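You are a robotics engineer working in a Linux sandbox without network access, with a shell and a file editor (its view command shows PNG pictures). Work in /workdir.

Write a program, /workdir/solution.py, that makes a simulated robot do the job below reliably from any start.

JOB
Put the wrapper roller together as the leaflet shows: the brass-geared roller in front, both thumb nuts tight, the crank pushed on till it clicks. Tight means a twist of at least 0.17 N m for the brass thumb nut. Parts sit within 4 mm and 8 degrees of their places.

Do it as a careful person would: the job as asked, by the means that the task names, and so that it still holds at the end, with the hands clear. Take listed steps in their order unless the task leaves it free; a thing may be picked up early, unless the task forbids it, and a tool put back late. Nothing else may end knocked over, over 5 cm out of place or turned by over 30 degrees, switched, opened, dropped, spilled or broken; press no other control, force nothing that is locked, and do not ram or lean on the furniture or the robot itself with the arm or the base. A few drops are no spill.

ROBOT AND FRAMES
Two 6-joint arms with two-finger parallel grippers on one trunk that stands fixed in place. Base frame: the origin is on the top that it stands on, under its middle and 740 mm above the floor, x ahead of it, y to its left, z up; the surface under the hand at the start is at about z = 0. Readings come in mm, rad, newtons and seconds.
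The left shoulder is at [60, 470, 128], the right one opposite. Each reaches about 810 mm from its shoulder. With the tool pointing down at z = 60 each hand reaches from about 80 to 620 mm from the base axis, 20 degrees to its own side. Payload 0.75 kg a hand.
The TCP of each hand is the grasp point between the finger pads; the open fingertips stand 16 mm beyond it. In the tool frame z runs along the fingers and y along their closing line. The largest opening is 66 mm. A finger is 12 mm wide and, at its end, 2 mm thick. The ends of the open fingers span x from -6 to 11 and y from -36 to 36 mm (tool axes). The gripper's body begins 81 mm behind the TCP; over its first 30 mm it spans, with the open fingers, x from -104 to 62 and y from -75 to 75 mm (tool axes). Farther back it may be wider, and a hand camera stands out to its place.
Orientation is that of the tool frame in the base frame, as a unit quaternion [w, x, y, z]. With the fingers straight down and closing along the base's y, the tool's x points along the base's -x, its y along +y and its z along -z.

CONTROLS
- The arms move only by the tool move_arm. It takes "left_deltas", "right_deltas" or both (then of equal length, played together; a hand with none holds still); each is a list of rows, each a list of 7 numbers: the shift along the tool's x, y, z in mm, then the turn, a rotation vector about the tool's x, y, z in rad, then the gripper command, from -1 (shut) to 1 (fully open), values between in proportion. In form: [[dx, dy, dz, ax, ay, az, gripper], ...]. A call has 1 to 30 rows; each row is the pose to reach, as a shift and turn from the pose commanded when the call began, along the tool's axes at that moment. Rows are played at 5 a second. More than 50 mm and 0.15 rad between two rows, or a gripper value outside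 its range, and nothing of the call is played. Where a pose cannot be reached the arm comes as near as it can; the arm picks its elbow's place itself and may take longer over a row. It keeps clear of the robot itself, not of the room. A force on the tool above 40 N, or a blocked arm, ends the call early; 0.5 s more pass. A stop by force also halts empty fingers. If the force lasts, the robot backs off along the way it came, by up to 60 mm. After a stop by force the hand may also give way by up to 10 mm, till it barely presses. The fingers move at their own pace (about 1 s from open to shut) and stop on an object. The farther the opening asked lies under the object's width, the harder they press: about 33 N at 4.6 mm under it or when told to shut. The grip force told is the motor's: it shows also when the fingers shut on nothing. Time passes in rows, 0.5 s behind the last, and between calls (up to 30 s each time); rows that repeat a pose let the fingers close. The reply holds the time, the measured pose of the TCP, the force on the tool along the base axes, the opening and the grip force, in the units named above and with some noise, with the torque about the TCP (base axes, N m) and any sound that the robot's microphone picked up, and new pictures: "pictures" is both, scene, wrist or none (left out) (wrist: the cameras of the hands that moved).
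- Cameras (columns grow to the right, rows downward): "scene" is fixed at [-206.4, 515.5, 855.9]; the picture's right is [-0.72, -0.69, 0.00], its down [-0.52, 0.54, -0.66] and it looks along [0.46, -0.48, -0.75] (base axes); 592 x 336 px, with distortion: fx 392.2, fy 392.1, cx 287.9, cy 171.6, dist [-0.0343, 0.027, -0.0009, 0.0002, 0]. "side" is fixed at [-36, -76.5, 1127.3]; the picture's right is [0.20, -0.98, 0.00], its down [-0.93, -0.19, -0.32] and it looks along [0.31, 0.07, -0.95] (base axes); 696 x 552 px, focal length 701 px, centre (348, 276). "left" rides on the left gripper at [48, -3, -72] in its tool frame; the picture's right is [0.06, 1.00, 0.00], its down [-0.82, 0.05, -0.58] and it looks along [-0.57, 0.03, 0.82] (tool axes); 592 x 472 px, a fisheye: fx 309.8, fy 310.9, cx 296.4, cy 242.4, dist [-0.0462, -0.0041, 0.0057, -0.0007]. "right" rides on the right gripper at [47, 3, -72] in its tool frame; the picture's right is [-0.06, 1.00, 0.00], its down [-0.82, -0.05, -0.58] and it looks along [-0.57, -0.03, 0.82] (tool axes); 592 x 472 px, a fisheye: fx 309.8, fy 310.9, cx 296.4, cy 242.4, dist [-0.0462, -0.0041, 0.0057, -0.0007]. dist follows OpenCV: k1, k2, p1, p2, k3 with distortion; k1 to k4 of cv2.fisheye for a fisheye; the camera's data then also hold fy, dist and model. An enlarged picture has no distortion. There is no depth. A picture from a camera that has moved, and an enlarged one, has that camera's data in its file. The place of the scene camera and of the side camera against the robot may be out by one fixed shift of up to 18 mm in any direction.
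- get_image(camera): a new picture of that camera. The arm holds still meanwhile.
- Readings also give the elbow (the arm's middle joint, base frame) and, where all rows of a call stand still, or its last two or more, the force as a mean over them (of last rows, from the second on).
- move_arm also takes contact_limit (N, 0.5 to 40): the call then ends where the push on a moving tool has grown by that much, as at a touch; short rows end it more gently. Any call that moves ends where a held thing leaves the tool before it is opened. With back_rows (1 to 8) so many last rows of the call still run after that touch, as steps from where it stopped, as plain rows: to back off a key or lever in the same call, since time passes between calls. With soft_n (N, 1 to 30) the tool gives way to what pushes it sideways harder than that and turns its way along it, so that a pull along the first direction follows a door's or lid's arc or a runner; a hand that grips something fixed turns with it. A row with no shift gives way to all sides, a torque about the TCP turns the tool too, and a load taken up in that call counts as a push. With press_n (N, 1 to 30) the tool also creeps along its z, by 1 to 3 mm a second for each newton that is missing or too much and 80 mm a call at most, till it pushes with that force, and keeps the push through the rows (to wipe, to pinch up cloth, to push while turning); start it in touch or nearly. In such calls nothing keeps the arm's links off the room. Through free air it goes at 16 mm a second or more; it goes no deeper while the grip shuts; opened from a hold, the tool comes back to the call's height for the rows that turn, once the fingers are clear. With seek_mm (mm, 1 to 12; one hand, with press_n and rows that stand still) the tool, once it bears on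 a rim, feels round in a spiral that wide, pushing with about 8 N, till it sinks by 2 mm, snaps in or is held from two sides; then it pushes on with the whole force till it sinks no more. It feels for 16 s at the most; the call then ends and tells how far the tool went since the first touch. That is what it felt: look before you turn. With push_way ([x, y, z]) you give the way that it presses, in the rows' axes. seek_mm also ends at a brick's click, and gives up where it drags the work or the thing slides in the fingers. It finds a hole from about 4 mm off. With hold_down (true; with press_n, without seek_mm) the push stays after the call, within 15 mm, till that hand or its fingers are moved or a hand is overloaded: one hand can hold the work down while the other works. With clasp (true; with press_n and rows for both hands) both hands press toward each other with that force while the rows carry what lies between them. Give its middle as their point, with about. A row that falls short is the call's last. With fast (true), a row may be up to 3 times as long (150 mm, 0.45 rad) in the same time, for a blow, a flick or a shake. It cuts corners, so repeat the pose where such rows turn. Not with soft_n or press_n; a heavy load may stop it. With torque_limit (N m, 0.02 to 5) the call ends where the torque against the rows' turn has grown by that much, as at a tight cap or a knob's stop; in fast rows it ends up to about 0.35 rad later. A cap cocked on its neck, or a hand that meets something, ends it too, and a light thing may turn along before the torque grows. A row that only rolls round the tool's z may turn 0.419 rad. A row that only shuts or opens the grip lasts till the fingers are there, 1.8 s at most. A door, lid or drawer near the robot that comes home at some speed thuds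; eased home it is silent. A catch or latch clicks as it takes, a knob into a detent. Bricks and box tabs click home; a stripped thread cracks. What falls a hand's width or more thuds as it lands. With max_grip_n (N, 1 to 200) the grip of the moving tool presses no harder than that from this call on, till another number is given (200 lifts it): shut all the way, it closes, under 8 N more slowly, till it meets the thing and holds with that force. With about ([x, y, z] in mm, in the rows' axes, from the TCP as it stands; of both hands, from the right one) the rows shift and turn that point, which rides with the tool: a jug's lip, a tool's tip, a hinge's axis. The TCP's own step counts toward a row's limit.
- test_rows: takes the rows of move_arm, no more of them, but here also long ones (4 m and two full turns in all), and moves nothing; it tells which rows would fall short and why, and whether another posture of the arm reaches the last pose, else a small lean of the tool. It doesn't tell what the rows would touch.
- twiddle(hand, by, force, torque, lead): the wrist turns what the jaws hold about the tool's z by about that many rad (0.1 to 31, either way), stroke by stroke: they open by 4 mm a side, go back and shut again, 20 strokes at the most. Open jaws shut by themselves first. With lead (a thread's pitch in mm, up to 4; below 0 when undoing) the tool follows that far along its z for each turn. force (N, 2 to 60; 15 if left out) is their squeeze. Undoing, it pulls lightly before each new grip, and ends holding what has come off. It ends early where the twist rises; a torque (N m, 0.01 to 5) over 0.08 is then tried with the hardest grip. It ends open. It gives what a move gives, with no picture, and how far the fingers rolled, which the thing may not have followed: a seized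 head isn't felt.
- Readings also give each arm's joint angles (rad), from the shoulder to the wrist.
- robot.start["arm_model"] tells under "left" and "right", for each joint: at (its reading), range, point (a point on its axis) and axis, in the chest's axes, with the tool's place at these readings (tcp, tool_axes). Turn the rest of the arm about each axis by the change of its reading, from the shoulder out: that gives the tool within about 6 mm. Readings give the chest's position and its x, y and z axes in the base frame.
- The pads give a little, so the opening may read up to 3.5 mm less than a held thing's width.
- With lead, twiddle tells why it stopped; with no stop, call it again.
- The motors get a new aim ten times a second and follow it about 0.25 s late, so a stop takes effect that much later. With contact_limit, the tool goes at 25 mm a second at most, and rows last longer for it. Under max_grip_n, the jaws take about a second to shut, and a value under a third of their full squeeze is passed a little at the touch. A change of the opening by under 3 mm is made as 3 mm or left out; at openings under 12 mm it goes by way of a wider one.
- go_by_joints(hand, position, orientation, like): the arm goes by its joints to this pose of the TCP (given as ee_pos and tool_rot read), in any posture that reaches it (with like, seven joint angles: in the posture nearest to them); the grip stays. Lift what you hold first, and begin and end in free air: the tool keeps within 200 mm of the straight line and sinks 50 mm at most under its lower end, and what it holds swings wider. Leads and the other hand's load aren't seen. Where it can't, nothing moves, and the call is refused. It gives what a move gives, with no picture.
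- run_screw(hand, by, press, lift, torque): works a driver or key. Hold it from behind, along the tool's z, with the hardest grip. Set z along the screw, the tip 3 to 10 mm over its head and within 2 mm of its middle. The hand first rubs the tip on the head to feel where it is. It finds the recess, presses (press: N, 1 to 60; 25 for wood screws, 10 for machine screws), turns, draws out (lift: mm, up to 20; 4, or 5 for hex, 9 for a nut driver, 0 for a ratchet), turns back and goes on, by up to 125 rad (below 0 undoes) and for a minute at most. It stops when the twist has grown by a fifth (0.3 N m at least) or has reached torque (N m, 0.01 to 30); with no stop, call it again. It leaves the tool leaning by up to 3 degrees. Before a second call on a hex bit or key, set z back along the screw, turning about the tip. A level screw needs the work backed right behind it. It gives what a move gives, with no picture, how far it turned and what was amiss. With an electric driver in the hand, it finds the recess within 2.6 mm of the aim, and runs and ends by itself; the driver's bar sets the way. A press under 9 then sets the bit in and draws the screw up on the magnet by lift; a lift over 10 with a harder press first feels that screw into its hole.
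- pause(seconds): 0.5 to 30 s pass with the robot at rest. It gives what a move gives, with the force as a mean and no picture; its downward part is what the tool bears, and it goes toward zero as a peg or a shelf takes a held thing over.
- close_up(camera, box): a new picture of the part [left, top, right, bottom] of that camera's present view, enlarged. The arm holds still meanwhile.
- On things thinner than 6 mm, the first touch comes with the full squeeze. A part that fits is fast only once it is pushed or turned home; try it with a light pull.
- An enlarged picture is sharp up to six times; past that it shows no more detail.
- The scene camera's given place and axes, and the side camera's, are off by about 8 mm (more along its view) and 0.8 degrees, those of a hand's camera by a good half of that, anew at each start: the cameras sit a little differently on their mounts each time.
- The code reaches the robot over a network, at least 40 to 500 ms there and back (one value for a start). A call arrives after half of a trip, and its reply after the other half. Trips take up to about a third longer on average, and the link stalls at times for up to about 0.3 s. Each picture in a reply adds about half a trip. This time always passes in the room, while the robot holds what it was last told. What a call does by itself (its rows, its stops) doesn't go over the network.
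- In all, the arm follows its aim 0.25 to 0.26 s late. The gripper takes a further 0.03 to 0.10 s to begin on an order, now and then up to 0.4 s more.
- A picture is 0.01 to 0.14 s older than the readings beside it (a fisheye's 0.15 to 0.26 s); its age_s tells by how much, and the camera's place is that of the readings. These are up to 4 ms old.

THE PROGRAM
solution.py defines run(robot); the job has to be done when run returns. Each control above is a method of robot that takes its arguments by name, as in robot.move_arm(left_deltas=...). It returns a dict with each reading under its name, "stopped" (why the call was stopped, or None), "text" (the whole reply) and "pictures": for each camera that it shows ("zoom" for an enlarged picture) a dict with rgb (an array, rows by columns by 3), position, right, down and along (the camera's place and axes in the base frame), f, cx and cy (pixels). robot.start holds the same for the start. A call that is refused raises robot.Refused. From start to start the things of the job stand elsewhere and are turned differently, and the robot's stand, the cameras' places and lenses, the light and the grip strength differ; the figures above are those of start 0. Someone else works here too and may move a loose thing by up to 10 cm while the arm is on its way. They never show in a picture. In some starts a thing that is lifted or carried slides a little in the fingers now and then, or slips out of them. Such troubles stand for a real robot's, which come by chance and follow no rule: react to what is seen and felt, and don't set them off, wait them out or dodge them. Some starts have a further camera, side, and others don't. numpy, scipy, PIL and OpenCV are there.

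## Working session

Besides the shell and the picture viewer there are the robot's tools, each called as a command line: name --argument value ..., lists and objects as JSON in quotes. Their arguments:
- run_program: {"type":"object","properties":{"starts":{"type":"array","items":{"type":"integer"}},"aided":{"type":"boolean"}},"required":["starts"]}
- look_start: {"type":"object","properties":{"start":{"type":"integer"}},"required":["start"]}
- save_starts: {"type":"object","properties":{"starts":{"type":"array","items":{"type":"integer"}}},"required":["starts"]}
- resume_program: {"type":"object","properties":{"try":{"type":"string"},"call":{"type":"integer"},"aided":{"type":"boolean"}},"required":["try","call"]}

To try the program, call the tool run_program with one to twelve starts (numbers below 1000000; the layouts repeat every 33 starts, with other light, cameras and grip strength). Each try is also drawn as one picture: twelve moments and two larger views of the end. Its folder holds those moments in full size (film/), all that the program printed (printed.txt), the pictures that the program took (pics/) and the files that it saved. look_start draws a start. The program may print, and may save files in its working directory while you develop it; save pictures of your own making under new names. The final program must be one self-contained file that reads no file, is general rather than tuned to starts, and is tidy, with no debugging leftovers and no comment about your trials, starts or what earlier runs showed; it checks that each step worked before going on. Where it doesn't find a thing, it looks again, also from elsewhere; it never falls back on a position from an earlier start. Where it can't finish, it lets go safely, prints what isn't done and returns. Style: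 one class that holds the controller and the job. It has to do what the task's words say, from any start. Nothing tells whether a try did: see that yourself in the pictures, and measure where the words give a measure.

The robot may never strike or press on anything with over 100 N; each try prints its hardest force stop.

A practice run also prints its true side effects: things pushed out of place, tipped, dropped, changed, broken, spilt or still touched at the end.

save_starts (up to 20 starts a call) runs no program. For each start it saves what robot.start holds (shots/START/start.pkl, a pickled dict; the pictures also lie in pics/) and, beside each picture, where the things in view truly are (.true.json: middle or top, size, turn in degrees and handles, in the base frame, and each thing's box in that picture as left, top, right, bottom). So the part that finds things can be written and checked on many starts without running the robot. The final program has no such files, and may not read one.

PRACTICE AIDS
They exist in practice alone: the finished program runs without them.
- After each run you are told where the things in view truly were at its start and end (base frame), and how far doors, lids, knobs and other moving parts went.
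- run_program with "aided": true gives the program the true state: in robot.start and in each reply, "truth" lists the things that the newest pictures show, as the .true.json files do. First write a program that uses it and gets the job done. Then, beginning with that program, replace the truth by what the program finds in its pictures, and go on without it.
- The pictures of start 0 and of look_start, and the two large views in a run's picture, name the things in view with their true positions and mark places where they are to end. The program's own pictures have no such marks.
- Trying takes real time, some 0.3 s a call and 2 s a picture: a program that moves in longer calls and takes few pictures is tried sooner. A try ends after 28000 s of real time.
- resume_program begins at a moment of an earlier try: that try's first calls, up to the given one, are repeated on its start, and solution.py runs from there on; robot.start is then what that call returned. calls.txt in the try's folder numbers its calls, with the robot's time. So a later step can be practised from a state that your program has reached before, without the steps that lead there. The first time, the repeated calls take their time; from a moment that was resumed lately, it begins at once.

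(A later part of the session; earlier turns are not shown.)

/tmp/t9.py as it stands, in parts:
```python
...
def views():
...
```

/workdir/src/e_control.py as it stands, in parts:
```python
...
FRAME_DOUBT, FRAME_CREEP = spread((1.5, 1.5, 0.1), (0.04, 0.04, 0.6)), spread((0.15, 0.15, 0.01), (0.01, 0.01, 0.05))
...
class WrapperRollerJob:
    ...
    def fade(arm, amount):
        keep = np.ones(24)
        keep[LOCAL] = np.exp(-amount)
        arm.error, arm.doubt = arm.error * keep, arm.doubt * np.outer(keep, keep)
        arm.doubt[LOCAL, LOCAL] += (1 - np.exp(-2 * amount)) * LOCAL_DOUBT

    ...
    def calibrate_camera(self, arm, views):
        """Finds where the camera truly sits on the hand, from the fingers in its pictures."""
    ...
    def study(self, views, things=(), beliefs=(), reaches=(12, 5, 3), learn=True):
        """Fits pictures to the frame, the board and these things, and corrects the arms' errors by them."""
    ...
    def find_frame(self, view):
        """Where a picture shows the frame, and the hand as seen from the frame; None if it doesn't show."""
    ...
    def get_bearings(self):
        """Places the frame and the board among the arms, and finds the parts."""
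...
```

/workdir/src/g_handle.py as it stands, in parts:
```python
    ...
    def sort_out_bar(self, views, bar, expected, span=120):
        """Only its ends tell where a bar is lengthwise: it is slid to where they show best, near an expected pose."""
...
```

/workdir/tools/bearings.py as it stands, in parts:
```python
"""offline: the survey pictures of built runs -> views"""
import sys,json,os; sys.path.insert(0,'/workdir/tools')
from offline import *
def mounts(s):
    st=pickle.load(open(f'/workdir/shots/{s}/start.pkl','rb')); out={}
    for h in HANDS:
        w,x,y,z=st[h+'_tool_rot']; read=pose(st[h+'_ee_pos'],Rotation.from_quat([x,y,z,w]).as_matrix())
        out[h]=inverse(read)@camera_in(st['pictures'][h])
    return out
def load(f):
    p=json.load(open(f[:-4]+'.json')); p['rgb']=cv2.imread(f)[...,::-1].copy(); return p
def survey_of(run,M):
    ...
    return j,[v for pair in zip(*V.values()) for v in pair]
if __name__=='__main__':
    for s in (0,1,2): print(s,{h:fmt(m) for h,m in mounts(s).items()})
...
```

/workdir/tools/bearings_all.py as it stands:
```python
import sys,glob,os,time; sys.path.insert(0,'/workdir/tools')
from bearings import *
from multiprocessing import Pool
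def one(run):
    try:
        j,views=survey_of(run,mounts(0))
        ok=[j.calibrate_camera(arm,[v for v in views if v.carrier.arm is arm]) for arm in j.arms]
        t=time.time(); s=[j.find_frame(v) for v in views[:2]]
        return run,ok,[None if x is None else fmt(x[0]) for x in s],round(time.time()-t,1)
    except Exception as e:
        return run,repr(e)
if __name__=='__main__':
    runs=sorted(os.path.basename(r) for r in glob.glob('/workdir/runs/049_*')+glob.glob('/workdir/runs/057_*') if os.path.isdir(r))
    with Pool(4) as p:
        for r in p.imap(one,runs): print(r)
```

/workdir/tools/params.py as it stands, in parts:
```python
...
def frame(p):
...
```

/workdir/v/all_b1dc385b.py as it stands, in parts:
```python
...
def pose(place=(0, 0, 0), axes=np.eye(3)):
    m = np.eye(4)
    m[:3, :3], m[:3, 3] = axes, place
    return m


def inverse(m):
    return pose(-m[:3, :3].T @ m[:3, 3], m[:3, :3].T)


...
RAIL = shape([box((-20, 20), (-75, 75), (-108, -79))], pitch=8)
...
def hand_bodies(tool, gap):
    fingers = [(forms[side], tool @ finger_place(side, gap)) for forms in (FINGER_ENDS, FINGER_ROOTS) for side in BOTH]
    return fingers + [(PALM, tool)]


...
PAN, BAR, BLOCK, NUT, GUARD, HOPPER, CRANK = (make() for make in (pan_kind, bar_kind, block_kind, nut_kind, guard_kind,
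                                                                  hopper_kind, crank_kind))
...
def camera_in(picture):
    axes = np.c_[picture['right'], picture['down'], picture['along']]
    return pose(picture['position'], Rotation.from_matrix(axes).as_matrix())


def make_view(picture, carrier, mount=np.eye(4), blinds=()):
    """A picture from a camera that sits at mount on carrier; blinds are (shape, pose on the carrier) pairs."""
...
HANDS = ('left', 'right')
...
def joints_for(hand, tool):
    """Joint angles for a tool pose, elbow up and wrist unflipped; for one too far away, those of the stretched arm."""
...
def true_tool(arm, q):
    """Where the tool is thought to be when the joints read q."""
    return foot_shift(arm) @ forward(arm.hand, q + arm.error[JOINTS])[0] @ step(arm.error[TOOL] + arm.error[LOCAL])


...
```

```bash
cd /workdir; cat tools/build.py
```

```text
"""writes the final solution.py from src/"""
import glob,re,sys
src=''.join(open(f).read() for f in sorted(glob.glob('/workdir/src/*.py')))
src=''.join(l for l in src.splitlines(True) if not l.rstrip().endswith('# DEV'))
src=re.sub(r'\n{4,}','\n\n\n',src)
open(sys.argv[1] if len(sys.argv)>1 else '/workdir/solution.py','w').write(src)
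```

```bash
cd /workdir
cat tools/pm.py; ls runs/057_start363/pics | awk -F_ '{printf "%s_%s ",$1,substr($2,1,1)}' | tr ' ' '\n' | uniq | tr '\n' ' '; cat runs/057_start363/printed.txt | head -30; ls runs/057_start363
```

```text
"""pm.py RUNDIR n1 n2 ... : montage of the program's own pictures -> v/m.png"""
import cv2,glob,numpy as np,os,sys
d=sys.argv[1]; ims=[]; cols=int(os.environ.get('C',4)); sc=float(os.environ.get('S',0.75))
for n in sys.argv[2:]:
    f=glob.glob('/workdir/runs/%s/pics/%03d_*.png'%(d,int(n)))[0]
    im=cv2.resize(cv2.imread(f),None,fx=sc,fy=sc,interpolation=cv2.INTER_AREA); cv2.putText(im,os.path.basename(f)[:5],(5,20),0,0.7,(0,255,255),2); ims.append(im)
while len(ims)%cols: ims.append(np.zeros_like(ims[0]))
cv2.imwrite('/workdir/v/m.png',np.vstack([np.hstack(ims[i:i+cols]) for i in range(0,len(ims),cols)]))
000_l 000_r 000_s 008_l 012_l 016_l 020_l 025_r 028_r 032_r 036_r 043_l 062_l 063_r 068_l 069_r 092_l 093_r 110_l 111_r 119_r 133_r 134_l 139_r 140_l 160_l 167_r 168_l 176_r 188_r 189_l 201_l 202_r 208_r 225_r 226_l 245_l 252_r 253_l 260_l 271_l 272_r 277_l 278_r 292_l 293_r 298_l 309_l 310_r 322_l 323_r 327_l 342_l 343_r 346_l 347_r 360_l 361_r 368_r 378_r 379_l 387_r 388_l 409_r 410_l 415_r 427_r 428_l 433_r 434_l 450_r 451_l 457_r 510_r 513_r 519_l 531_l 532_r 540_l 541_r 554_l 555_r 560_l 611_l 616_r 629_r 630_l 633_r 634_l 646_l 647_r 653_l 666_l 667_r 674_l 675_r 684_l 685_r 691_r 704_r 705_l 709_r 710_l 718_r 719_l 735_r 736_l 740_r 751_r 752_l 757_r 758_l 781_r 800_r The wrapper roller is put together.
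calls.txt
film
film.png
pics
printed.txt
solution.py
```

```bash
cd /workdir && cat src/c_vision.py
```

```text
# ---------------------------------------------------------------- pictures

def ramp(value, low, high):
    return np.clip((value - low) / (high - low), 0, 1)


def likeness(colour, rgb):
    """How well pixels suit a part's colour, from 0 to 1."""
    r, g, b = np.moveaxis(np.asarray(rgb, np.float32), -1, 0)
    top = np.maximum(np.maximum(r, g), b)
    if colour == 'red':
        return ramp((r - np.maximum(g, b)) / (r + 12), 0.17, 0.33) * ramp((g - b) / (r + 12), 0.36, 0.22)
    if colour == 'blue':
        return ramp((b - r) / (b + 12), 0.27, 0.42) * ramp((b - g) / (b + 12), 0.05, 0.15)
    if colour == 'yellow':
        return ramp((np.minimum(r, g) - b) / (top + 12), 0.27, 0.42)
    if colour == 'green':
        return ramp((g - np.maximum(r, b)) / (g + 12), 0.05, 0.13) * ramp(b / (g + 1), 0.3, 0.45)
    if colour == 'pale':
        return ramp((top - np.minimum(np.minimum(r, g), b)) / (top + 12), 0.33, 0.2)
    if colour == 'dark':
        return ramp(top, 90, 55) * ramp(top - np.minimum(np.minimum(r, g), b), 30, 15)
    if colour == 'grey':
        return ramp(top, 135, 95) * ramp(top - np.minimum(np.minimum(r, g), b), 36, 20)
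    return np.ones_like(r)


def pixels(view, points):
    """Where points in the camera's own axes show in its picture."""
    x, y, z = np.moveaxis(points, -1, 0)
    k = view.dist
    if view.model == 'fisheye':
        radius = np.hypot(x, y) + 1e-9
        angle = np.arctan2(radius, z)
        scale = angle * np.polyval([k[3], k[2], k[1], k[0], 1], np.minimum(angle, 1.6) ** 2) / radius
        x, y = x * scale, y * scale
    else:
        x, y = x / np.maximum(z, 1e-3), y / np.maximum(z, 1e-3)
        if view.model == 'radial':
            rr = np.minimum(x * x + y * y, 2)
            scale = np.polyval([k[4], k[1], k[0], 1], rr)
            x, y = (x * scale + 2 * k[2] * x * y + k[3] * (rr + 2 * x * x),
                    y * scale + 2 * k[3] * x * y + k[2] * (rr + 2 * y * y))
    return np.stack([view.f * x + view.cx - 0.5, view.fy * y + view.cy - 0.5], axis=-1)


def in_picture(view, spots, margin=2):
    rows, columns = view.rgb.shape[:2]
    inside = np.all((spots > margin) & (spots < np.array([columns, rows]) - 1 - margin), axis=-1)
    if view.model == 'fisheye':
        inside &= np.hypot(spots[..., 0] - view.cx, spots[..., 1] - view.cy) < 1.02 * view.f
    return inside


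def sample(image, spots):
    spots = np.clip(spots, -1e4, 1e4).astype(np.float32)
    return cv2.remap(image, spots[..., 0], spots[..., 1], cv2.INTER_LINEAR, borderMode=cv2.BORDER_REPLICATE)


def camera_in(picture):
    axes = np.c_[picture['right'], picture['down'], picture['along']]
    return pose(picture['position'], Rotation.from_matrix(axes).as_matrix())


def make_view(picture, carrier, mount=np.eye(4), blinds=()):
    """A picture from a camera that sits at mount on carrier; blinds are (shape, pose on the carrier) pairs."""
    rgb = np.asarray(picture['rgb'])
    return SimpleNamespace(rgb=rgb, soft=cv2.GaussianBlur(rgb.astype(np.float32), (0, 0), 0.7), f=picture['f'],
                           fy=picture.get('fy', picture['f']), cx=picture['cx'], cy=picture['cy'],
                           model=picture.get('model'), dist=picture.get('dist'), carrier=carrier, mount=mount,
                           blinds=blinds, shows=None)


def camera_of(view):
    return view.carrier.pose @ view.mount


def hit_distance(view, rays, things, blinds=True):
    """How far each ray from the camera gets before it meets one of the things or the camera's own hand."""
    eye = camera_of(view)[:3, 3]
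    placed = [(thing.form, thing.pose) for thing in things]
    placed += [(form, view.carrier.pose @ place) for form, place in view.blinds if blinds]
    distance = np.full(len(rays), np.inf)
    for form, place in placed:
        distance = np.minimum(distance, first_hit(form, apply(inverse(place), eye), rays @ place[:3, :3]))
    return distance


def visible_edges(view, thing, others, spacing):
    """The edge points of a thing that a view should show, about spacing pixels apart."""
    form, camera = thing.form, camera_of(view)
    eye = apply(inverse(thing.pose), camera[:3, 3])
    distance = np.linalg.norm(form.points - eye, axis=1)
    rays = (form.points - eye) / distance[:, None]
    front_one, front_two = np.sum(form.one * rays, axis=1) < 0, np.sum(form.two * rays, axis=1) < 0
    outline = front_one != front_two
    across = np.cross(rays, form.along)
    seen_length = np.linalg.norm(across, axis=1) * form.length * view.f / distance
    keep = np.where(form.smooth, outline, front_one | front_two) & (form.rank * spacing < seen_length)
    across = unit(across) * np.where(np.sum(across * (form.one + form.two), axis=1) < 0, -1, 1)[:, None]
    rays, across = rays @ thing.pose[:3, :3].T, across @ thing.pose[:3, :3].T
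    keep[keep] = in_picture(view, pixels(view, rays[keep] @ camera[:3, :3]))
    keep[keep] = hit_distance(view, rays[keep], [thing] + others) > distance[keep] - 0.6
    index = np.flatnonzero(keep)
    beside = unit(rays[index] + across[index] * 3 / view.f)
    free = outline[index] & np.isinf(hit_distance(view, beside, [thing], blinds=False))
    return SimpleNamespace(view=view, thing=thing, index=index, rays=rays[index], across=across[index],
                           distance=distance[index], free=free)


def find_edges(edges, reach):
    """Adds to each edge point the best few steps in colour within reach pixels across it."""
    view, axes = edges.view, camera_of(edges.view)[:3, :3]
    offsets = np.arange(-reach - 3, reach + 4.0)
    rays = (edges.rays[:, None] + edges.across[:, None] * offsets[:, None] / view.f) @ axes
    sideways = (np.cross(edges.rays, edges.across) @ axes)[:, None] * 1.2 / view.f
    spots = pixels(view, rays)
    colours = (sample(view.soft, spots) + sample(view.soft, pixels(view, rays + sideways))
               + sample(view.soft, pixels(view, rays - sideways))) / 3
    change = colours[:, 2:] - colours[:, :-2]
    grey = change.mean(axis=2, keepdims=True)
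    change = np.sqrt(grey[..., 0] ** 2 + 3 * np.sum((change - grey) ** 2, axis=2))
    before, here, after = change[:, 1:-3], change[:, 2:-2], change[:, 3:-1]
    contrast = here / (2.5 + 0.04 * colours[:, 3:-3].mean(axis=2))
    weight = ramp(contrast, 0.6, 3) * (here >= before) * (here > after) * in_picture(view, spots[:, 3:-3])
    colour = edges.thing.form.colour
    like = likeness(colour or 'pale', colours)
    inner, outer = np.maximum(like[:, 1:-5], like[:, :-6]), np.minimum(like[:, 5:-1], like[:, 6:])
    if colour in (None, 'pale'):
        weight *= (inner if colour else 1) * (1 - 0.6 * outer)
    else:
        weight *= inner * np.where(edges.free[:, None], 1 - 0.9 * outer, 0.6)
    fine = 0.5 * (before - after) / np.minimum(before - 2 * here + after, -1e-6)
    best = np.argsort(-weight * (1 - 0.3 * np.abs(offsets[3:-3]) / reach), axis=1)[:, :5]
    edges.weight = np.take_along_axis(weight, best, axis=1)
    edges.offset = np.take_along_axis(offsets[3:-3] + np.clip(fine, -0.5, 0.5), best, axis=1)


def edge_slopes(edges, holder):
    """How far each edge point moves across itself, in pixels, as if it rode on a holder that takes a small step."""
    points = camera_of(edges.view)[:3, 3] + edges.rays * edges.distance[:, None]
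    across = edges.across @ holder.pose[:3, :3]
    lever = np.cross(apply(inverse(holder.pose), points), across)
    return np.c_[across, lever] * (edges.view.f / edges.distance)[:, None]


def belief(holder, mean, covariance, base=None):
    """What is known of a pose beforehand; with base, of the pose as seen from that other holder."""
    return SimpleNamespace(holder=holder, mean=mean, weight=np.linalg.inv(covariance), base=base)


def fit(views, things, beliefs, reaches=(12, 5, 3), screens=(), spacing=5):
    """Moves every holder that has a belief till the things' edges lie on those in the pictures.

    Leaves with each holder its covariance, and with each thing its support, its detail and its ends: the shares of its
    outline, of its other edges and of those across its y axis that were found. The long flanks of a roller mirror their
    surroundings and count for little."""
    holders = list({id(b.holder): b.holder for b in beliefs}.values())
    slot = {id(h): slice(6 * k, 6 * k + 6) for k, h in enumerate(holders)}
    size = 6 * len(holders)
    for reach in reaches:
        known, pull = np.zeros((size, size)), np.zeros(size)
        for b in beliefs:
            seen = b.holder.pose if b.base is None else inverse(b.base.pose) @ b.holder.pose
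            slope = np.zeros((6, size))
            slope[:, slot[id(b.holder)]] = np.eye(6)
            if id(b.base) in slot:
                slope[:, slot[id(b.base)]] = -adjoint(inverse(seen))
            known += slope.T @ b.weight @ slope
            pull -= slope.T @ b.weight @ twist_of(inverse(b.mean) @ seen)
        sets = []
        for view, thing in ((view, thing) for view in views for thing in view.shows or things):
            others = [other for other in (*(view.shows or things), *screens) if other is not thing]
            edges = visible_edges(view, thing, others, spacing)
            if len(edges.index):
                find_edges(edges, reach)
                edges.slope = np.zeros((len(edges.index), size))
                for holder, sign in ((thing, 1), (view.carrier, -1)):
                    if id(holder) in slot:
                        edges.slope[:, slot[id(holder)]] += sign * edge_slopes(edges, holder)
                edges.noise = np.hypot(0.5, 0.25 * view.f / edges.distance)
                sets.append(edges)
        change, told = np.linalg.solve(known, pull), np.zeros((size, size))
        if sets:
            slope, offset, weight, noise = (np.concatenate([getattr(e, name) for e in sets])
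                                            for name in ('slope', 'offset', 'weight', 'noise'))
            change = np.zeros(size)
            for blur in np.geomspace(reach / 2, max(reach / 8, 0.5), 10):
                width = np.hypot(blur, noise)
                vote = weight * np.exp(-0.5 * ((offset - (slope @ change)[:, None]) / width[:, None]) ** 2)
                vote /= vote.sum(axis=1, keepdims=True) + 0.15
                firmness = 0.25 / (noise ** 2 + 0.2 * blur ** 2)
                told = (slope.T * vote.sum(axis=1) * firmness) @ slope
                change = np.linalg.solve(known + told, pull + slope.T @ ((vote * offset).sum(axis=1) * firmness))
        for holder in holders:
            holder.pose = holder.pose @ step(change[slot[id(holder)]])
    covariance = np.linalg.inv(known + told)
    for holder in holders:
        holder.covariance = covariance[slot[id(holder)], slot[id(holder)]]
    for thing in things:
        outline, worth, inner, ends = [], [], [], []
        for e in sets:
            if e.thing is thing:
                miss = np.abs(e.offset - (e.slope @ change)[:, None]) / (1 + e.noise[:, None])
                e.found = np.max((miss < 1) * np.minimum(1, 3 * e.weight), axis=1)
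                outline += list(e.found[e.free])
                worth += list(thing.form.worth[e.index[e.free]])
                inner += list(e.found[~e.free])
                ends += list((e.found * e.weight[:, 0])[np.abs(e.across @ thing.pose[:3, 1]) > 0.25])
        thing.count, thing.support = len(outline), np.dot(outline, worth) / (sum(worth) + 3)
        thing.detail, thing.ends = (sum(inner) + 3) / (len(inner) + 4), sum(ends) / (len(ends) + 4)
    return sets  # DEV


def refit(views, thing, screens, starts, doubt, good=0.8, reaches=(24, 12, 5, 3), spacing=5):
    """Fits a part alone from one start after another, till so good a share of its outline is found.

    Keeps the first result unless another is clearly better."""
    tried = []
    for start in starts:
        thing.pose = start
        fit(views, [thing], [belief(thing, start, doubt)], reaches, screens, spacing)
        tried.append((thing.support + 0.07 * (not tried), thing.support, thing.detail, thing.count, thing.pose))
        if thing.support > good:
            break
    _, thing.support, thing.detail, thing.count, thing.pose = max(tried, key=lambda one: one[0])
```

```bash
cd /workdir && C=3 S=1.0 python3 tools/pm.py 057_start363 245 252 253 292 322 323
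```

```text
(no output)
```

View /workdir/v/m.png

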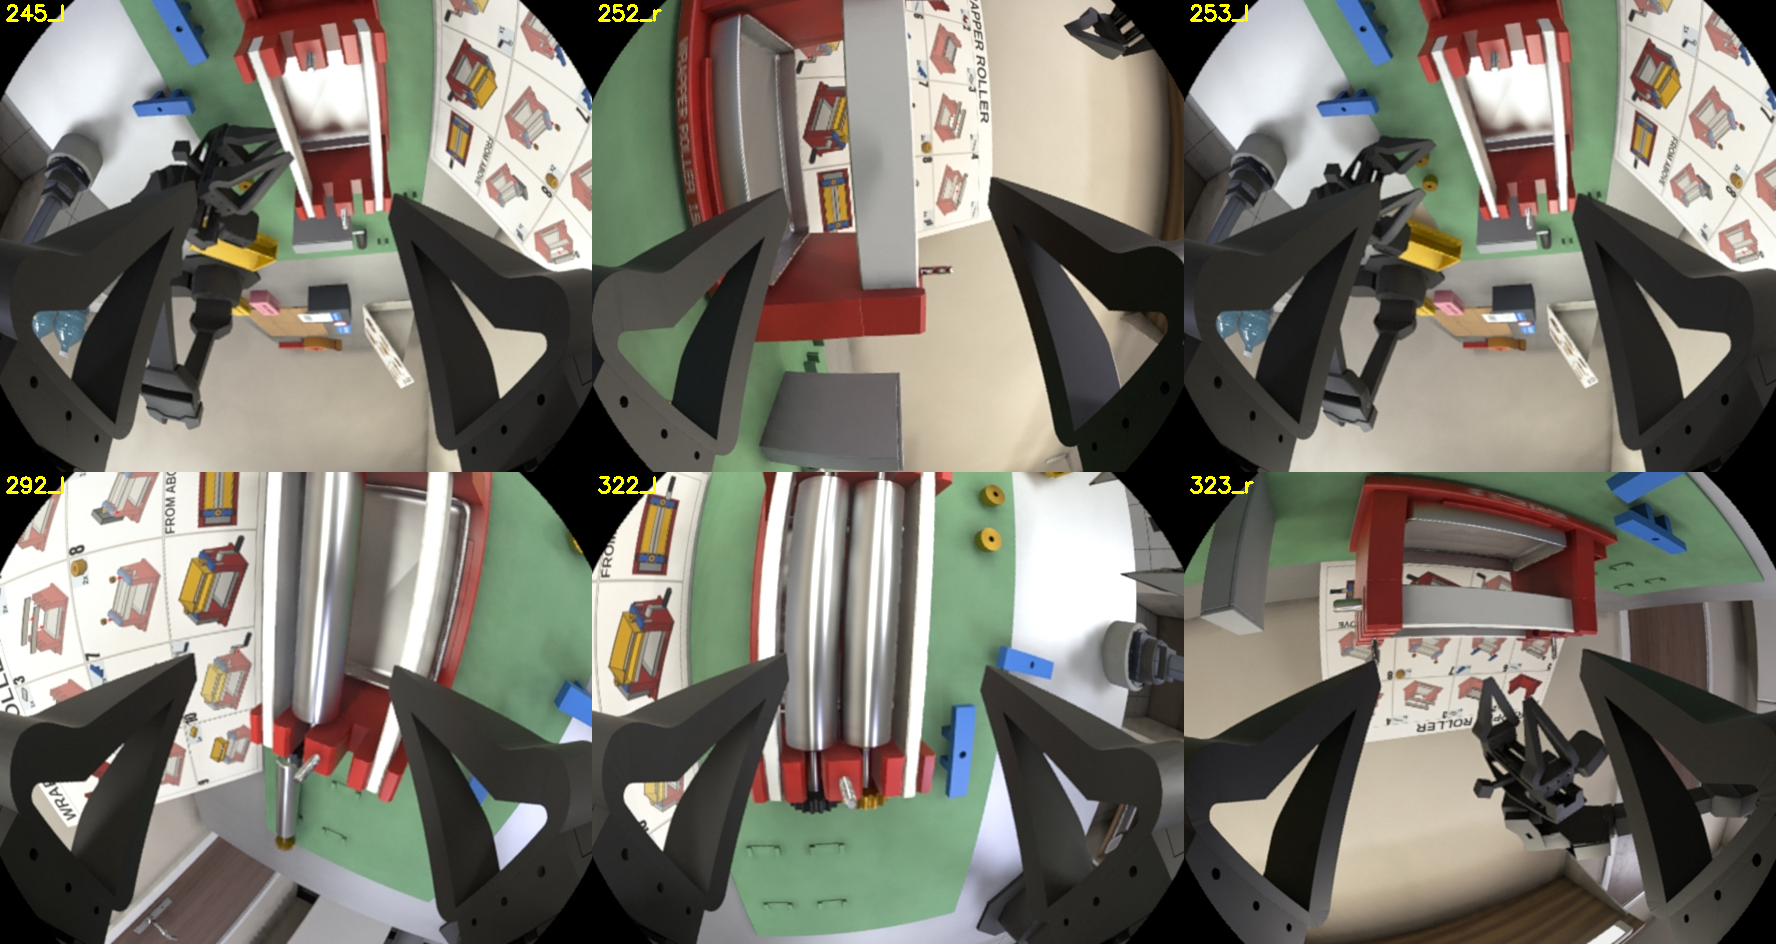

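```bash
cd /workdir && cat tools/offline.py | head -40; cat src/a_geometry.py | sed -n 1,191p
```

```text
from lib import *
import truth as TR
from harness import fmt
class Off(WrapperRollerJob):
    def __init__(s,run):
        s.things=[]; s.board=s.frame=None; s.verbose=True
        s.arms=[SimpleNamespace(hand=hand,error=np.zeros(24),doubt=FIRST_DOUBT.copy(),q=None,opening=WIDEST,held=None,hold=None,mount=None) for hand in HANDS]
        s.views=[]
        for k,d in enumerate(pickle.load(open(f'/workdir/runs/{run}/views.pkl','rb'))):
            if d['gap']<60: continue
            arm=s.arms[HANDS.index(d['hand'])]; v=NS(**d['view']); v.soft=cv2.GaussianBlur(v.rgb.astype(np.float32),(0,0),0.7)
            v.carrier=NS(pose=true_tool(arm,d['q']),arm=arm,q=d['q'],gap=d['gap']); v.shows=None; v.n=k
            v.blinds=hand_bodies(pose(),d['gap'])[:4]+[(RAIL,pose())]; s.views.append(v)
    def log(s,*a):
        if s.verbose: print(*map(fmt,a))
    def snap(s,view,things,expected):
        s.log('  study',view.carrier.arm.hand[0],'d',twist_of(inverse(expected)@view.carrier.pose),' '.join('%s:%.2f/%d'%(t.sort.name[:5] if hasattr(t,'sort') else 'fb'[t is s.board],t.support,t.count) for t in [s.frame,s.board,*things]))
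import functools
import itertools
from types import SimpleNamespace

import cv2
import numpy as np
from scipy.linalg import block_diag
from scipy.optimize import linprog
from scipy.spatial import ConvexHull
from scipy.spatial.transform import Rotation

# ---------------------------------------------------------------- poses (4 x 4, mm and rad)

X, Y, Z = np.eye(3)
DEG = np.pi / 180


def unit(v):
    v = np.asarray(v, float)
    return v / (np.linalg.norm(v, axis=-1, keepdims=True) + 1e-12)


def turn(vector):
    return cv2.Rodrigues(np.asarray(vector, float))[0]


def turn_of(matrix):
    return Rotation.from_matrix(matrix).as_rotvec()


def pose(place=(0, 0, 0), axes=np.eye(3)):
    m = np.eye(4)
    m[:3, :3], m[:3, 3] = axes, place
    return m


def inverse(m):
    return pose(-m[:3, :3].T @ m[:3, 3], m[:3, :3].T)


def apply(m, points):
    return np.asarray(points, float) @ m[:3, :3].T + m[:3, 3]


def moved(m, shift):
    return pose(m[:3, 3] + shift, m[:3, :3])


def step(twist):
    return pose(twist[:3], turn(twist[3:]))


def twist_of(m):
    return np.r_[m[:3, 3], turn_of(m[:3, :3])]


def adjoint(m):
    axes = m[:3, :3]
    return np.block([[axes, np.cross(m[:3, 3], axes.T).T], [np.zeros((3, 3)), axes]])


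def spread(mm, degrees):
    """Covariance of a pose from its standard deviations along and about its own axes."""
    return np.diag(np.r_[np.ones(3) * mm, np.ones(3) * degrees * DEG] ** 2)


# ---------------------------------------------------------------- shapes: unions of convex solids

def box(xs, ys, zs):
    return np.array(list(itertools.product(xs, ys, zs)), float)


def prism(profile, ys):
    """A convex (x, z) profile drawn out along y."""
    return np.array([(x, y, z) for x, z in profile for y in ys], float)


def ring(axis, at, radius, centre=(0, 0, 0), sides=32):
    angle = np.arange(sides) * 2 * np.pi / sides
    points = np.c_[np.full(sides, at), radius * np.cos(angle), radius * np.sin(angle)]
    return np.roll(points, axis, axis=1) + centre


def barrel(axis, profile, centre=(0, 0, 0), sides=32):
    """A convex solid of revolution from (place along the axis, radius) pairs."""
    return np.vstack([ring(axis, at, radius, centre, sides) for at, radius in profile])


def rounded(x, y, radius, z):
    """Corners of a level rectangle with rounded corners."""
    angle = np.concatenate([np.linspace(k, k + 1, 5) for k in range(4)]) * np.pi / 2
    centres = np.repeat([(1, 1), (-1, 1), (-1, -1), (1, -1)], 5, axis=0) * (x - radius, y - radius)
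    return np.c_[centres + radius * np.c_[np.cos(angle), np.sin(angle)], np.full(20, z)]


def depth_in(form, points):
    """How deep each point lies in the shape; below zero outside."""
    heights = points @ form.planes[:, :3].T + form.planes[:, 3]
    return -np.maximum.reduceat(heights, form.starts, axis=1).min(axis=1)


def shape(solids, marks=(), colour=None, pitch=1.5):
    """Planes for hiding and collision, and points along the visible edges for fitting.

    marks are (closed loop, face normal) pairs for the rims of holes."""
    planes, edges, corners = [], [], []
    for points in solids:
        hull, first = ConvexHull(points), sum(map(len, corners))
        normals = hull.equations[:, :3]
        planes.append(np.unique(hull.equations.round(5), axis=0))
        corners.append(points)
        for face, k in np.ndindex(hull.neighbors.shape):
            other = hull.neighbors[face, k]
            if other > face and normals[face] @ normals[other] < 0.9999:
                edges.append((*(np.delete(hull.simplices[face], k) + first), normals[face], normals[other]))
    solid_corners = np.vstack(corners)
    for loop, normal in marks:
        first = sum(map(len, corners))
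        corners.append(loop)
        edges += [(first + k, first + (k + 1) % len(loop), normal, normal) for k in range(len(loop))]
    form = SimpleNamespace(planes=np.vstack(planes), starts=np.cumsum([0] + [len(p) for p in planes[:-1]]),
                           corners=solid_corners, low=solid_corners.min(axis=0), high=solid_corners.max(axis=0),
                           solids=solids, colour=colour, vertices=np.vstack(corners))
    tail, head, one, two = (np.array(column) for column in zip(*edges))
    span = form.vertices[head] - form.vertices[tail]
    length = np.linalg.norm(span, axis=1)
    count = np.maximum(1, np.round(length / pitch)).astype(int)
    edge = np.repeat(np.arange(len(count)), count)
    share = np.concatenate([(np.arange(n) + 0.5) / n for n in count])
    points = form.vertices[tail[edge]] + span[edge] * share[:, None]
    one, two = one[edge].astype(float), two[edge].astype(float)
    cosine = np.sum(one * two, axis=1, keepdims=True)
    into_one, into_two = unit(one * cosine - two), unit(two * cosine - one)
    hidden_one = depth_in(form, points + 0.3 * into_one + 0.05 * one) > 0
    hidden_two = depth_in(form, points + 0.3 * into_two + 0.05 * two) > 0
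    bare = np.where(hidden_one[:, None], two, one)
    beyond = points - 0.3 * np.where(hidden_one[:, None], into_two, into_one)
    joint = hidden_one | hidden_two
    crease = depth_in(form, beyond + 0.1 * bare) > 0
    keep = ~joint | (crease & ~(hidden_one & hidden_two))
    form.smooth = ((cosine[:, 0] > 0.93) & (cosine[:, 0] < 0.99999))[keep]
    form.worth = np.where(form.smooth & (length[edge] > 100)[keep], 0.25, 1)
    form.one = np.where(joint[:, None], bare, one)[keep]
    form.two = np.where(joint[:, None], bare, two)[keep]
    form.points, form.along, form.length = points[keep], unit(span)[edge][keep], (length / count)[edge][keep]
    form.rank = np.arange(keep.sum()) * 0.618034 % 1
    form.probes = np.vstack([solid_corners, form.points[form.rank * 4 < form.length]])
    form.centre, form.radius = (form.low + form.high) / 2, np.linalg.norm(form.high - form.low) / 2
    form.link = (tail[edge][keep], head[edge][keep], share[keep])  # DEV
    return form


def first_hit(form, origin, rays):
    """Distance along each unit ray to where it enters the shape; infinite for a miss."""
    with np.errstate(divide='ignore', invalid='ignore'):
        a, b = (form.low - origin) / rays, (form.high - origin) / rays
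        near = np.minimum(a, b).max(axis=1) < np.maximum(a, b).min(axis=1)
        slope = (rays[near] @ form.planes[:, :3].T).astype(np.float32)
        reach = (-(form.planes[:, :3] @ origin + form.planes[:, 3] + 0.04)).astype(np.float32) / slope
    enter = np.maximum.reduceat(np.where(slope < 0, reach, -np.inf), form.starts, axis=1)
    leave = np.minimum.reduceat(np.where(slope >= 0, reach, np.inf), form.starts, axis=1)
    distance = np.full(len(rays), np.inf)
    distance[near] = np.where((enter < leave) & (enter > 0), enter, np.inf).min(axis=1, initial=np.inf)
    return distance



def clearance(bodies, others, enough=20.0):
    """The least gap between two lists of (shape, pose) pairs, counted up to enough; below zero where they overlap."""
    least = enough
    if not others:
        return least
    places = np.array([there for _, there in others])
    lows, highs = np.array([other.low for other, _ in others]), np.array([other.high for other, _ in others])
    for form, place in bodies:
        centres = np.einsum('ni,nij->nj', apply(place, form.centre) - places[:, :3, 3], places[:, :3, :3])
        gaps = np.linalg.norm(centres - np.clip(centres, lows, highs), axis=1) - form.radius
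        for k in np.flatnonzero(gaps < least):
            other, seen = others[k][0], inverse(places[k]) @ place
            for source, solid, shift in ((form, other, seen), (other, form, inverse(seen))):
                points = apply(shift, source.probes)
                points = points[np.all((points > solid.low - least) & (points < solid.high + least), axis=1)]
                if len(points):
                    least = min(least, -depth_in(solid, points).max())
            if least < -8:
                return least
    return least


def lowest(form, place):
    return apply(place, form.corners)[:, 2].min()
```

```bash
cd /workdir && cat src/d_arm.py; sed -n 1,12p runs/057_start363/calls.txt; ls runs/057_start363/film
```

```text
# ---------------------------------------------------------------- the arms

HANDS = ('left', 'right')
SIGN = {'left': -1, 'right': 1}
SHOULDER = {'left': np.array([60, 470, 128.0]), 'right': np.array([60, -470, 128.0])}
UPPER_ARM, CRANK_ANGLE, FOREARM, WRIST = 305.9, 0.196, 300.0, 199.7
# Plans keep the joints between JOINT_LOW and JOINT_HIGH; corrections on the way may use up to JOINT_STOPS.
JOINT_LOW = np.array([-2.8, -1.7, 0.47, -2.5, 0.3, -2.9])
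JOINT_HIGH = np.array([2.8, 1.12, 2.95, 2.5, 2.08, 2.9])
JOINT_STOPS = np.array([[-3, -1.75, 0.3, -3, 0.15, -3], [3, 1.18, 3.05, 3, 2.16, 3]])


def forward(hand, q):
    """The tool's pose at these joint angles, and a point on each joint's axis and its direction."""
    s = SIGN[hand]
    swing = turn(Z * s * q[0])
    fore = swing @ turn(Y * (q[1] + q[2]))
    rolled = fore @ turn(Z * s * q[3])
    axes = rolled @ turn(Y * q[4]) @ turn(Z * s * q[5])
    elbow = SHOULDER[hand] + swing @ turn(Y * (q[1] + CRANK_ANGLE)) @ Z * UPPER_ARM
    wrist = elbow + fore[:, 2] * FOREARM
    points = np.array([SHOULDER[hand], SHOULDER[hand], elbow, wrist, wrist, wrist])
    lines = np.array([s * Z, swing[:, 1], swing[:, 1], s * fore[:, 2], rolled[:, 1], s * axes[:, 2]])
    return pose(wrist + axes[:, 2] * WRIST, axes), points, lines


def joints_for(hand, tool):
    """Joint angles for a tool pose, elbow up and wrist unflipped; for one too far away, those of the stretched arm."""
    s = SIGN[hand]
    x, y, z = tool[:3, 3] - tool[:3, 2] * WRIST - SHOULDER[hand]
    cosine = np.clip((x * x + y * y + z * z - UPPER_ARM ** 2 - FOREARM ** 2) / (2 * UPPER_ARM * FOREARM), -1, 0.985)
    heading, bend = np.arctan2(y, x), np.arccos(cosine)
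    lean = np.arctan2(np.hypot(x, y), z) - np.arctan2(FOREARM * np.sin(bend), UPPER_ARM + FOREARM * cosine)
    rest = (turn(Z * heading) @ turn(Y * (lean + bend))).T @ tool[:3, :3]
    return np.array([s * heading, lean - CRANK_ANGLE, bend + CRANK_ANGLE, s * np.arctan2(rest[1, 2], rest[0, 2]),
                     np.arccos(np.clip(rest[2, 2], -1, 1)), s * np.arctan2(rest[2, 1], -rest[2, 0])])


def jacobian(hand, q):
    """Twist of the tool, in its own axes, for a turn of each joint."""
    tool, points, lines = forward(hand, q)
    return np.c_[np.cross(lines, tool[:3, 3] - points) @ tool[:3, :3], lines @ tool[:3, :3]].T


def pointing(heading, lean=0.0, roll=0.0):
    """Tool axes: fingers down, leaning by lean towards heading, the camera behind them unless rolled (degrees)."""
    return turn(Z * heading * DEG) @ turn(Y * (180 - lean) * DEG) @ turn(Z * roll * DEG)




def along_z(start, way):
    way = unit(way)
    side = unit(np.cross(way, (0.6, 0.8, 0.0123)))
    return pose(start, np.c_[side, np.cross(way, side), way])


UPPER_LINK = shape([barrel(2, [(40, 50), (UPPER_ARM + 35, 50)], sides=8)], pitch=12)
FORE_LINK = shape([barrel(2, [(-30, 36), (FOREARM, 36)], sides=8)], pitch=12)
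ARM_FOOT = shape([barrel(2, [(0, 112), (22, 112)], sides=8), barrel(2, [(22, 80), (175, 80)], sides=8)], pitch=12)
POLE = shape([barrel(2, [(0, 62), (25, 62)], sides=8), box((-30, 30), (-30, 30), (25, 900))], pitch=12)
FIXTURES = [(POLE, pose())] + [(ARM_FOOT, pose(SHOULDER[hand] * (1, 1, 0))) for hand in HANDS]


def own_foot(hand):
    return FIXTURES[1 + HANDS.index(hand)]


def link_bodies(hand, q):
    shoulder, _, elbow, wrist = forward(hand, q)[1][:4]
    return [(UPPER_LINK, along_z(shoulder, elbow - shoulder)), (FORE_LINK, along_z(elbow, wrist - elbow))]


# How the true tool pose differs from the readings: offsets of the six joints, of the tool, of the arm's foot,
# and a rest that holds only near the present posture.
JOINTS, TOOL, FOOT, LOCAL = (slice(k, k + 6) for k in range(0, 24, 6))
LOCAL_DOUBT = spread(0.6, 0.18)
FIRST_DOUBT = block_diag(np.diag((np.array([1.2, 1, 1.2, 3.5, 1.8, 3]) * DEG) ** 2), spread(0.6, 0.25),
                         spread((12, 12, 3), (0.5, 0.5, 2)), LOCAL_DOUBT)

# Per joint, in rad: half the band in which friction holds it, how far it sags, and the run-up that takes up the band.
SLACK = np.array([4.5, 14, 6, 5, 5, 5]) / 1000
FIRST_SAG = np.array([0, -18, -8, 0, 0, 0]) / 1000
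SAG_LIMITS = np.array([[-16, -55, -50, -26, -48, -26], [18, 30, 42, 26, 22, 30]]) / 1000
RUN_UP = np.array([5, 8, 10, 8, 10, 8]) / 1000
STIFFNESS = np.array([92, 260, 215, 73, 128, 9]) * 1000  # N mm for a radian


def foot_shift(arm):
    return pose(SHOULDER[arm.hand]) @ step(arm.error[FOOT]) @ pose(-SHOULDER[arm.hand])


def true_tool(arm, q):
    """Where the tool is thought to be when the joints read q."""
    return foot_shift(arm) @ forward(arm.hand, q + arm.error[JOINTS])[0] @ step(arm.error[TOOL] + arm.error[LOCAL])


def nearest_readings(arm, tool):
    """What the joints read when the tool truly is as near to this pose as it can get."""
    ideal = inverse(foot_shift(arm)) @ tool @ inverse(step(arm.error[TOOL] + arm.error[LOCAL]))
    return np.clip(joints_for(arm.hand, ideal) - arm.error[JOINTS], *JOINT_STOPS)


def readings_for(arm, tool):
    """What the joints read when the tool truly is at this pose; None unless that is well within reach."""
    q = nearest_readings(arm, tool)
    return q if np.all((q > JOINT_LOW) & (q < JOINT_HIGH)) else None


def error_slopes(arm, q):
    """Twist of the true tool, in its own axes, for each of the arm's errors."""
    foot = adjoint(inverse(true_tool(arm, q)) @ pose(SHOULDER[arm.hand]))
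    return np.hstack([jacobian(arm.hand, q + arm.error[JOINTS]), np.eye(6), foot, np.eye(6)])
1 0.8 s go_by_joints
2 1.8 s go_by_joints
3 3.6 s move_arm
4 7.4 s move_arm
5 10.1 s move_arm
6 11.3 s pause
7 11.4 s get_image
8 13.4 s move_arm
9 14.6 s pause
10 14.7 s get_image
11 18.7 s move_arm
12 19.9 s pause
00_0s.png
01_37s.png
02_92s.png
03_134s.png
04_191s.png
05_318s.png
06_439s.png
07_614s.png
08_845s.png
09_994s.png
10_1165s.png
11_1332s.png
```

```bash
cd /workdir && cat > tools/bartrack.py <<'EOF'
"""offline: lengthwise place of the bars in the pictures of a built run"""
import sys,glob,os; sys.path.insert(0,'/workdir/tools')
from bearings import *
def start(run):
    M=mounts(0); j,views=survey_of(run,M)
    for arm in j.arms: j.calibrate_camera(arm,[v for v in views if v.carrier.arm is arm])
    j.take_stock=lambda *a:None; j.first_sight=lambda:(views,[j.find_frame(v) for v in views[:2]])
    j.get_bearings(); return j,M
def view_of(j,M,f):
    h=f[:-4].split('_')[-1]; arm=j.arms[HANDS.index(h)]; p=load(f)
    q=joints_for(h,camera_in(p)@inverse(M[h]))
    if arm.q is not None: j.fade(arm,np.linalg.norm(q-arm.q))
    arm.q=q
    return make_view(p,NS(pose=true_tool(arm,q),arm=arm,q=q,gap=40.0),arm.mount,hand_bodies(pose(),40)[:4]+[(RAIL,pose())])
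def track(run,first=0,last=9999):
    j,M=start(run); out=[]
    for f in sorted(glob.glob(f'/workdir/runs/{run}/pics/*.png'),key=lambda f:int(os.path.basename(f).split('_')[0])):
        n=int(os.path.basename(f).split('_')[0])
        if n<40 or n>last: continue
        v=view_of(j,M,f); j.frame.covariance=j.frame.covariance+FRAME_DOUBT*0.3; j.study([v])
        if n<first or j.frame.support<0.55 or j.frame.count<60: continue
        row=[]
        for seat in BAR.seats:
            place=j.frame.pose@pose((seat[0,3],0,105)); bar=NS(sort=BAR,form=BAR.form,pose=place)
            j.sort_out_bar([v],bar,place,400)
            row.append('%5.1f(%.2f,%.2f)'%((inverse(place)@bar.pose)[1,3],bar.ends,bar.support) if bar.ends>0.3 and bar.support>0.4 else '        -       ')
        if any('(' in r for r in row): print(os.path.basename(f)[:5],'f%.2f'%j.frame.support,'rear',row[0],'front',row[1],flush=True)
if __name__=='__main__': track(sys.argv[1],*map(int,sys.argv[2:]))
EOF
OMP_NUM_THREADS=1 timeout 550 python3 tools/bartrack.py 057_start363 240
```

```text
245_l f0.69 rear   0.6(0.67,0.92) front  -0.6(0.62,0.94)
253_l f0.69 rear   0.7(0.67,0.92) front  -0.6(0.68,0.97)
272_r f0.76 rear   0.6(0.55,0.89) front  -0.9(0.89,0.70)
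278_r f0.74 rear  -0.5(0.54,0.88) front  -0.8(0.89,0.74)
292_l f0.60 rear -23.7(0.45,0.70) front         -       
293_r f0.81 rear  -0.5(0.53,0.91) front  -0.8(0.89,0.84)
310_r f0.66 rear         -        front  -1.8(0.54,0.97)
327_l f0.74 rear         -        front   3.9(0.47,0.52)
342_l f0.65 rear   9.2(0.56,0.89) front         -       
343_r f0.74 rear   0.7(0.40,0.95) front         -       
346_l f0.66 rear  10.2(0.38,0.83) front         -       
347_r f0.75 rear   0.8(0.43,0.96) front         -       
360_l f0.68 rear  12.7(0.36,0.91) front         -       
361_r f0.67 rear   0.8(0.49,0.96) front         -       
427_r f0.66 rear         -        front   3.5(0.36,0.87)
433_r f0.66 rear         -        front   3.6(0.41,0.82)
450_r f0.67 rear   0.2(0.39,0.50) front   3.6(0.35,0.82)
510_r f0.64 rear  -0.1(0.55,0.79) front  24.6(0.50,0.54)
616_r f0.72 rear         -        front   2.7(0.31,0.67)
740_r f0.80 rear  -0.5(0.85,0.66) front         -       
781_r f0.76 rear  -0.8(0.91,0.89) front         -       
800_r f0.77 rear  -0.8(0.91,0.81) front         -       
```

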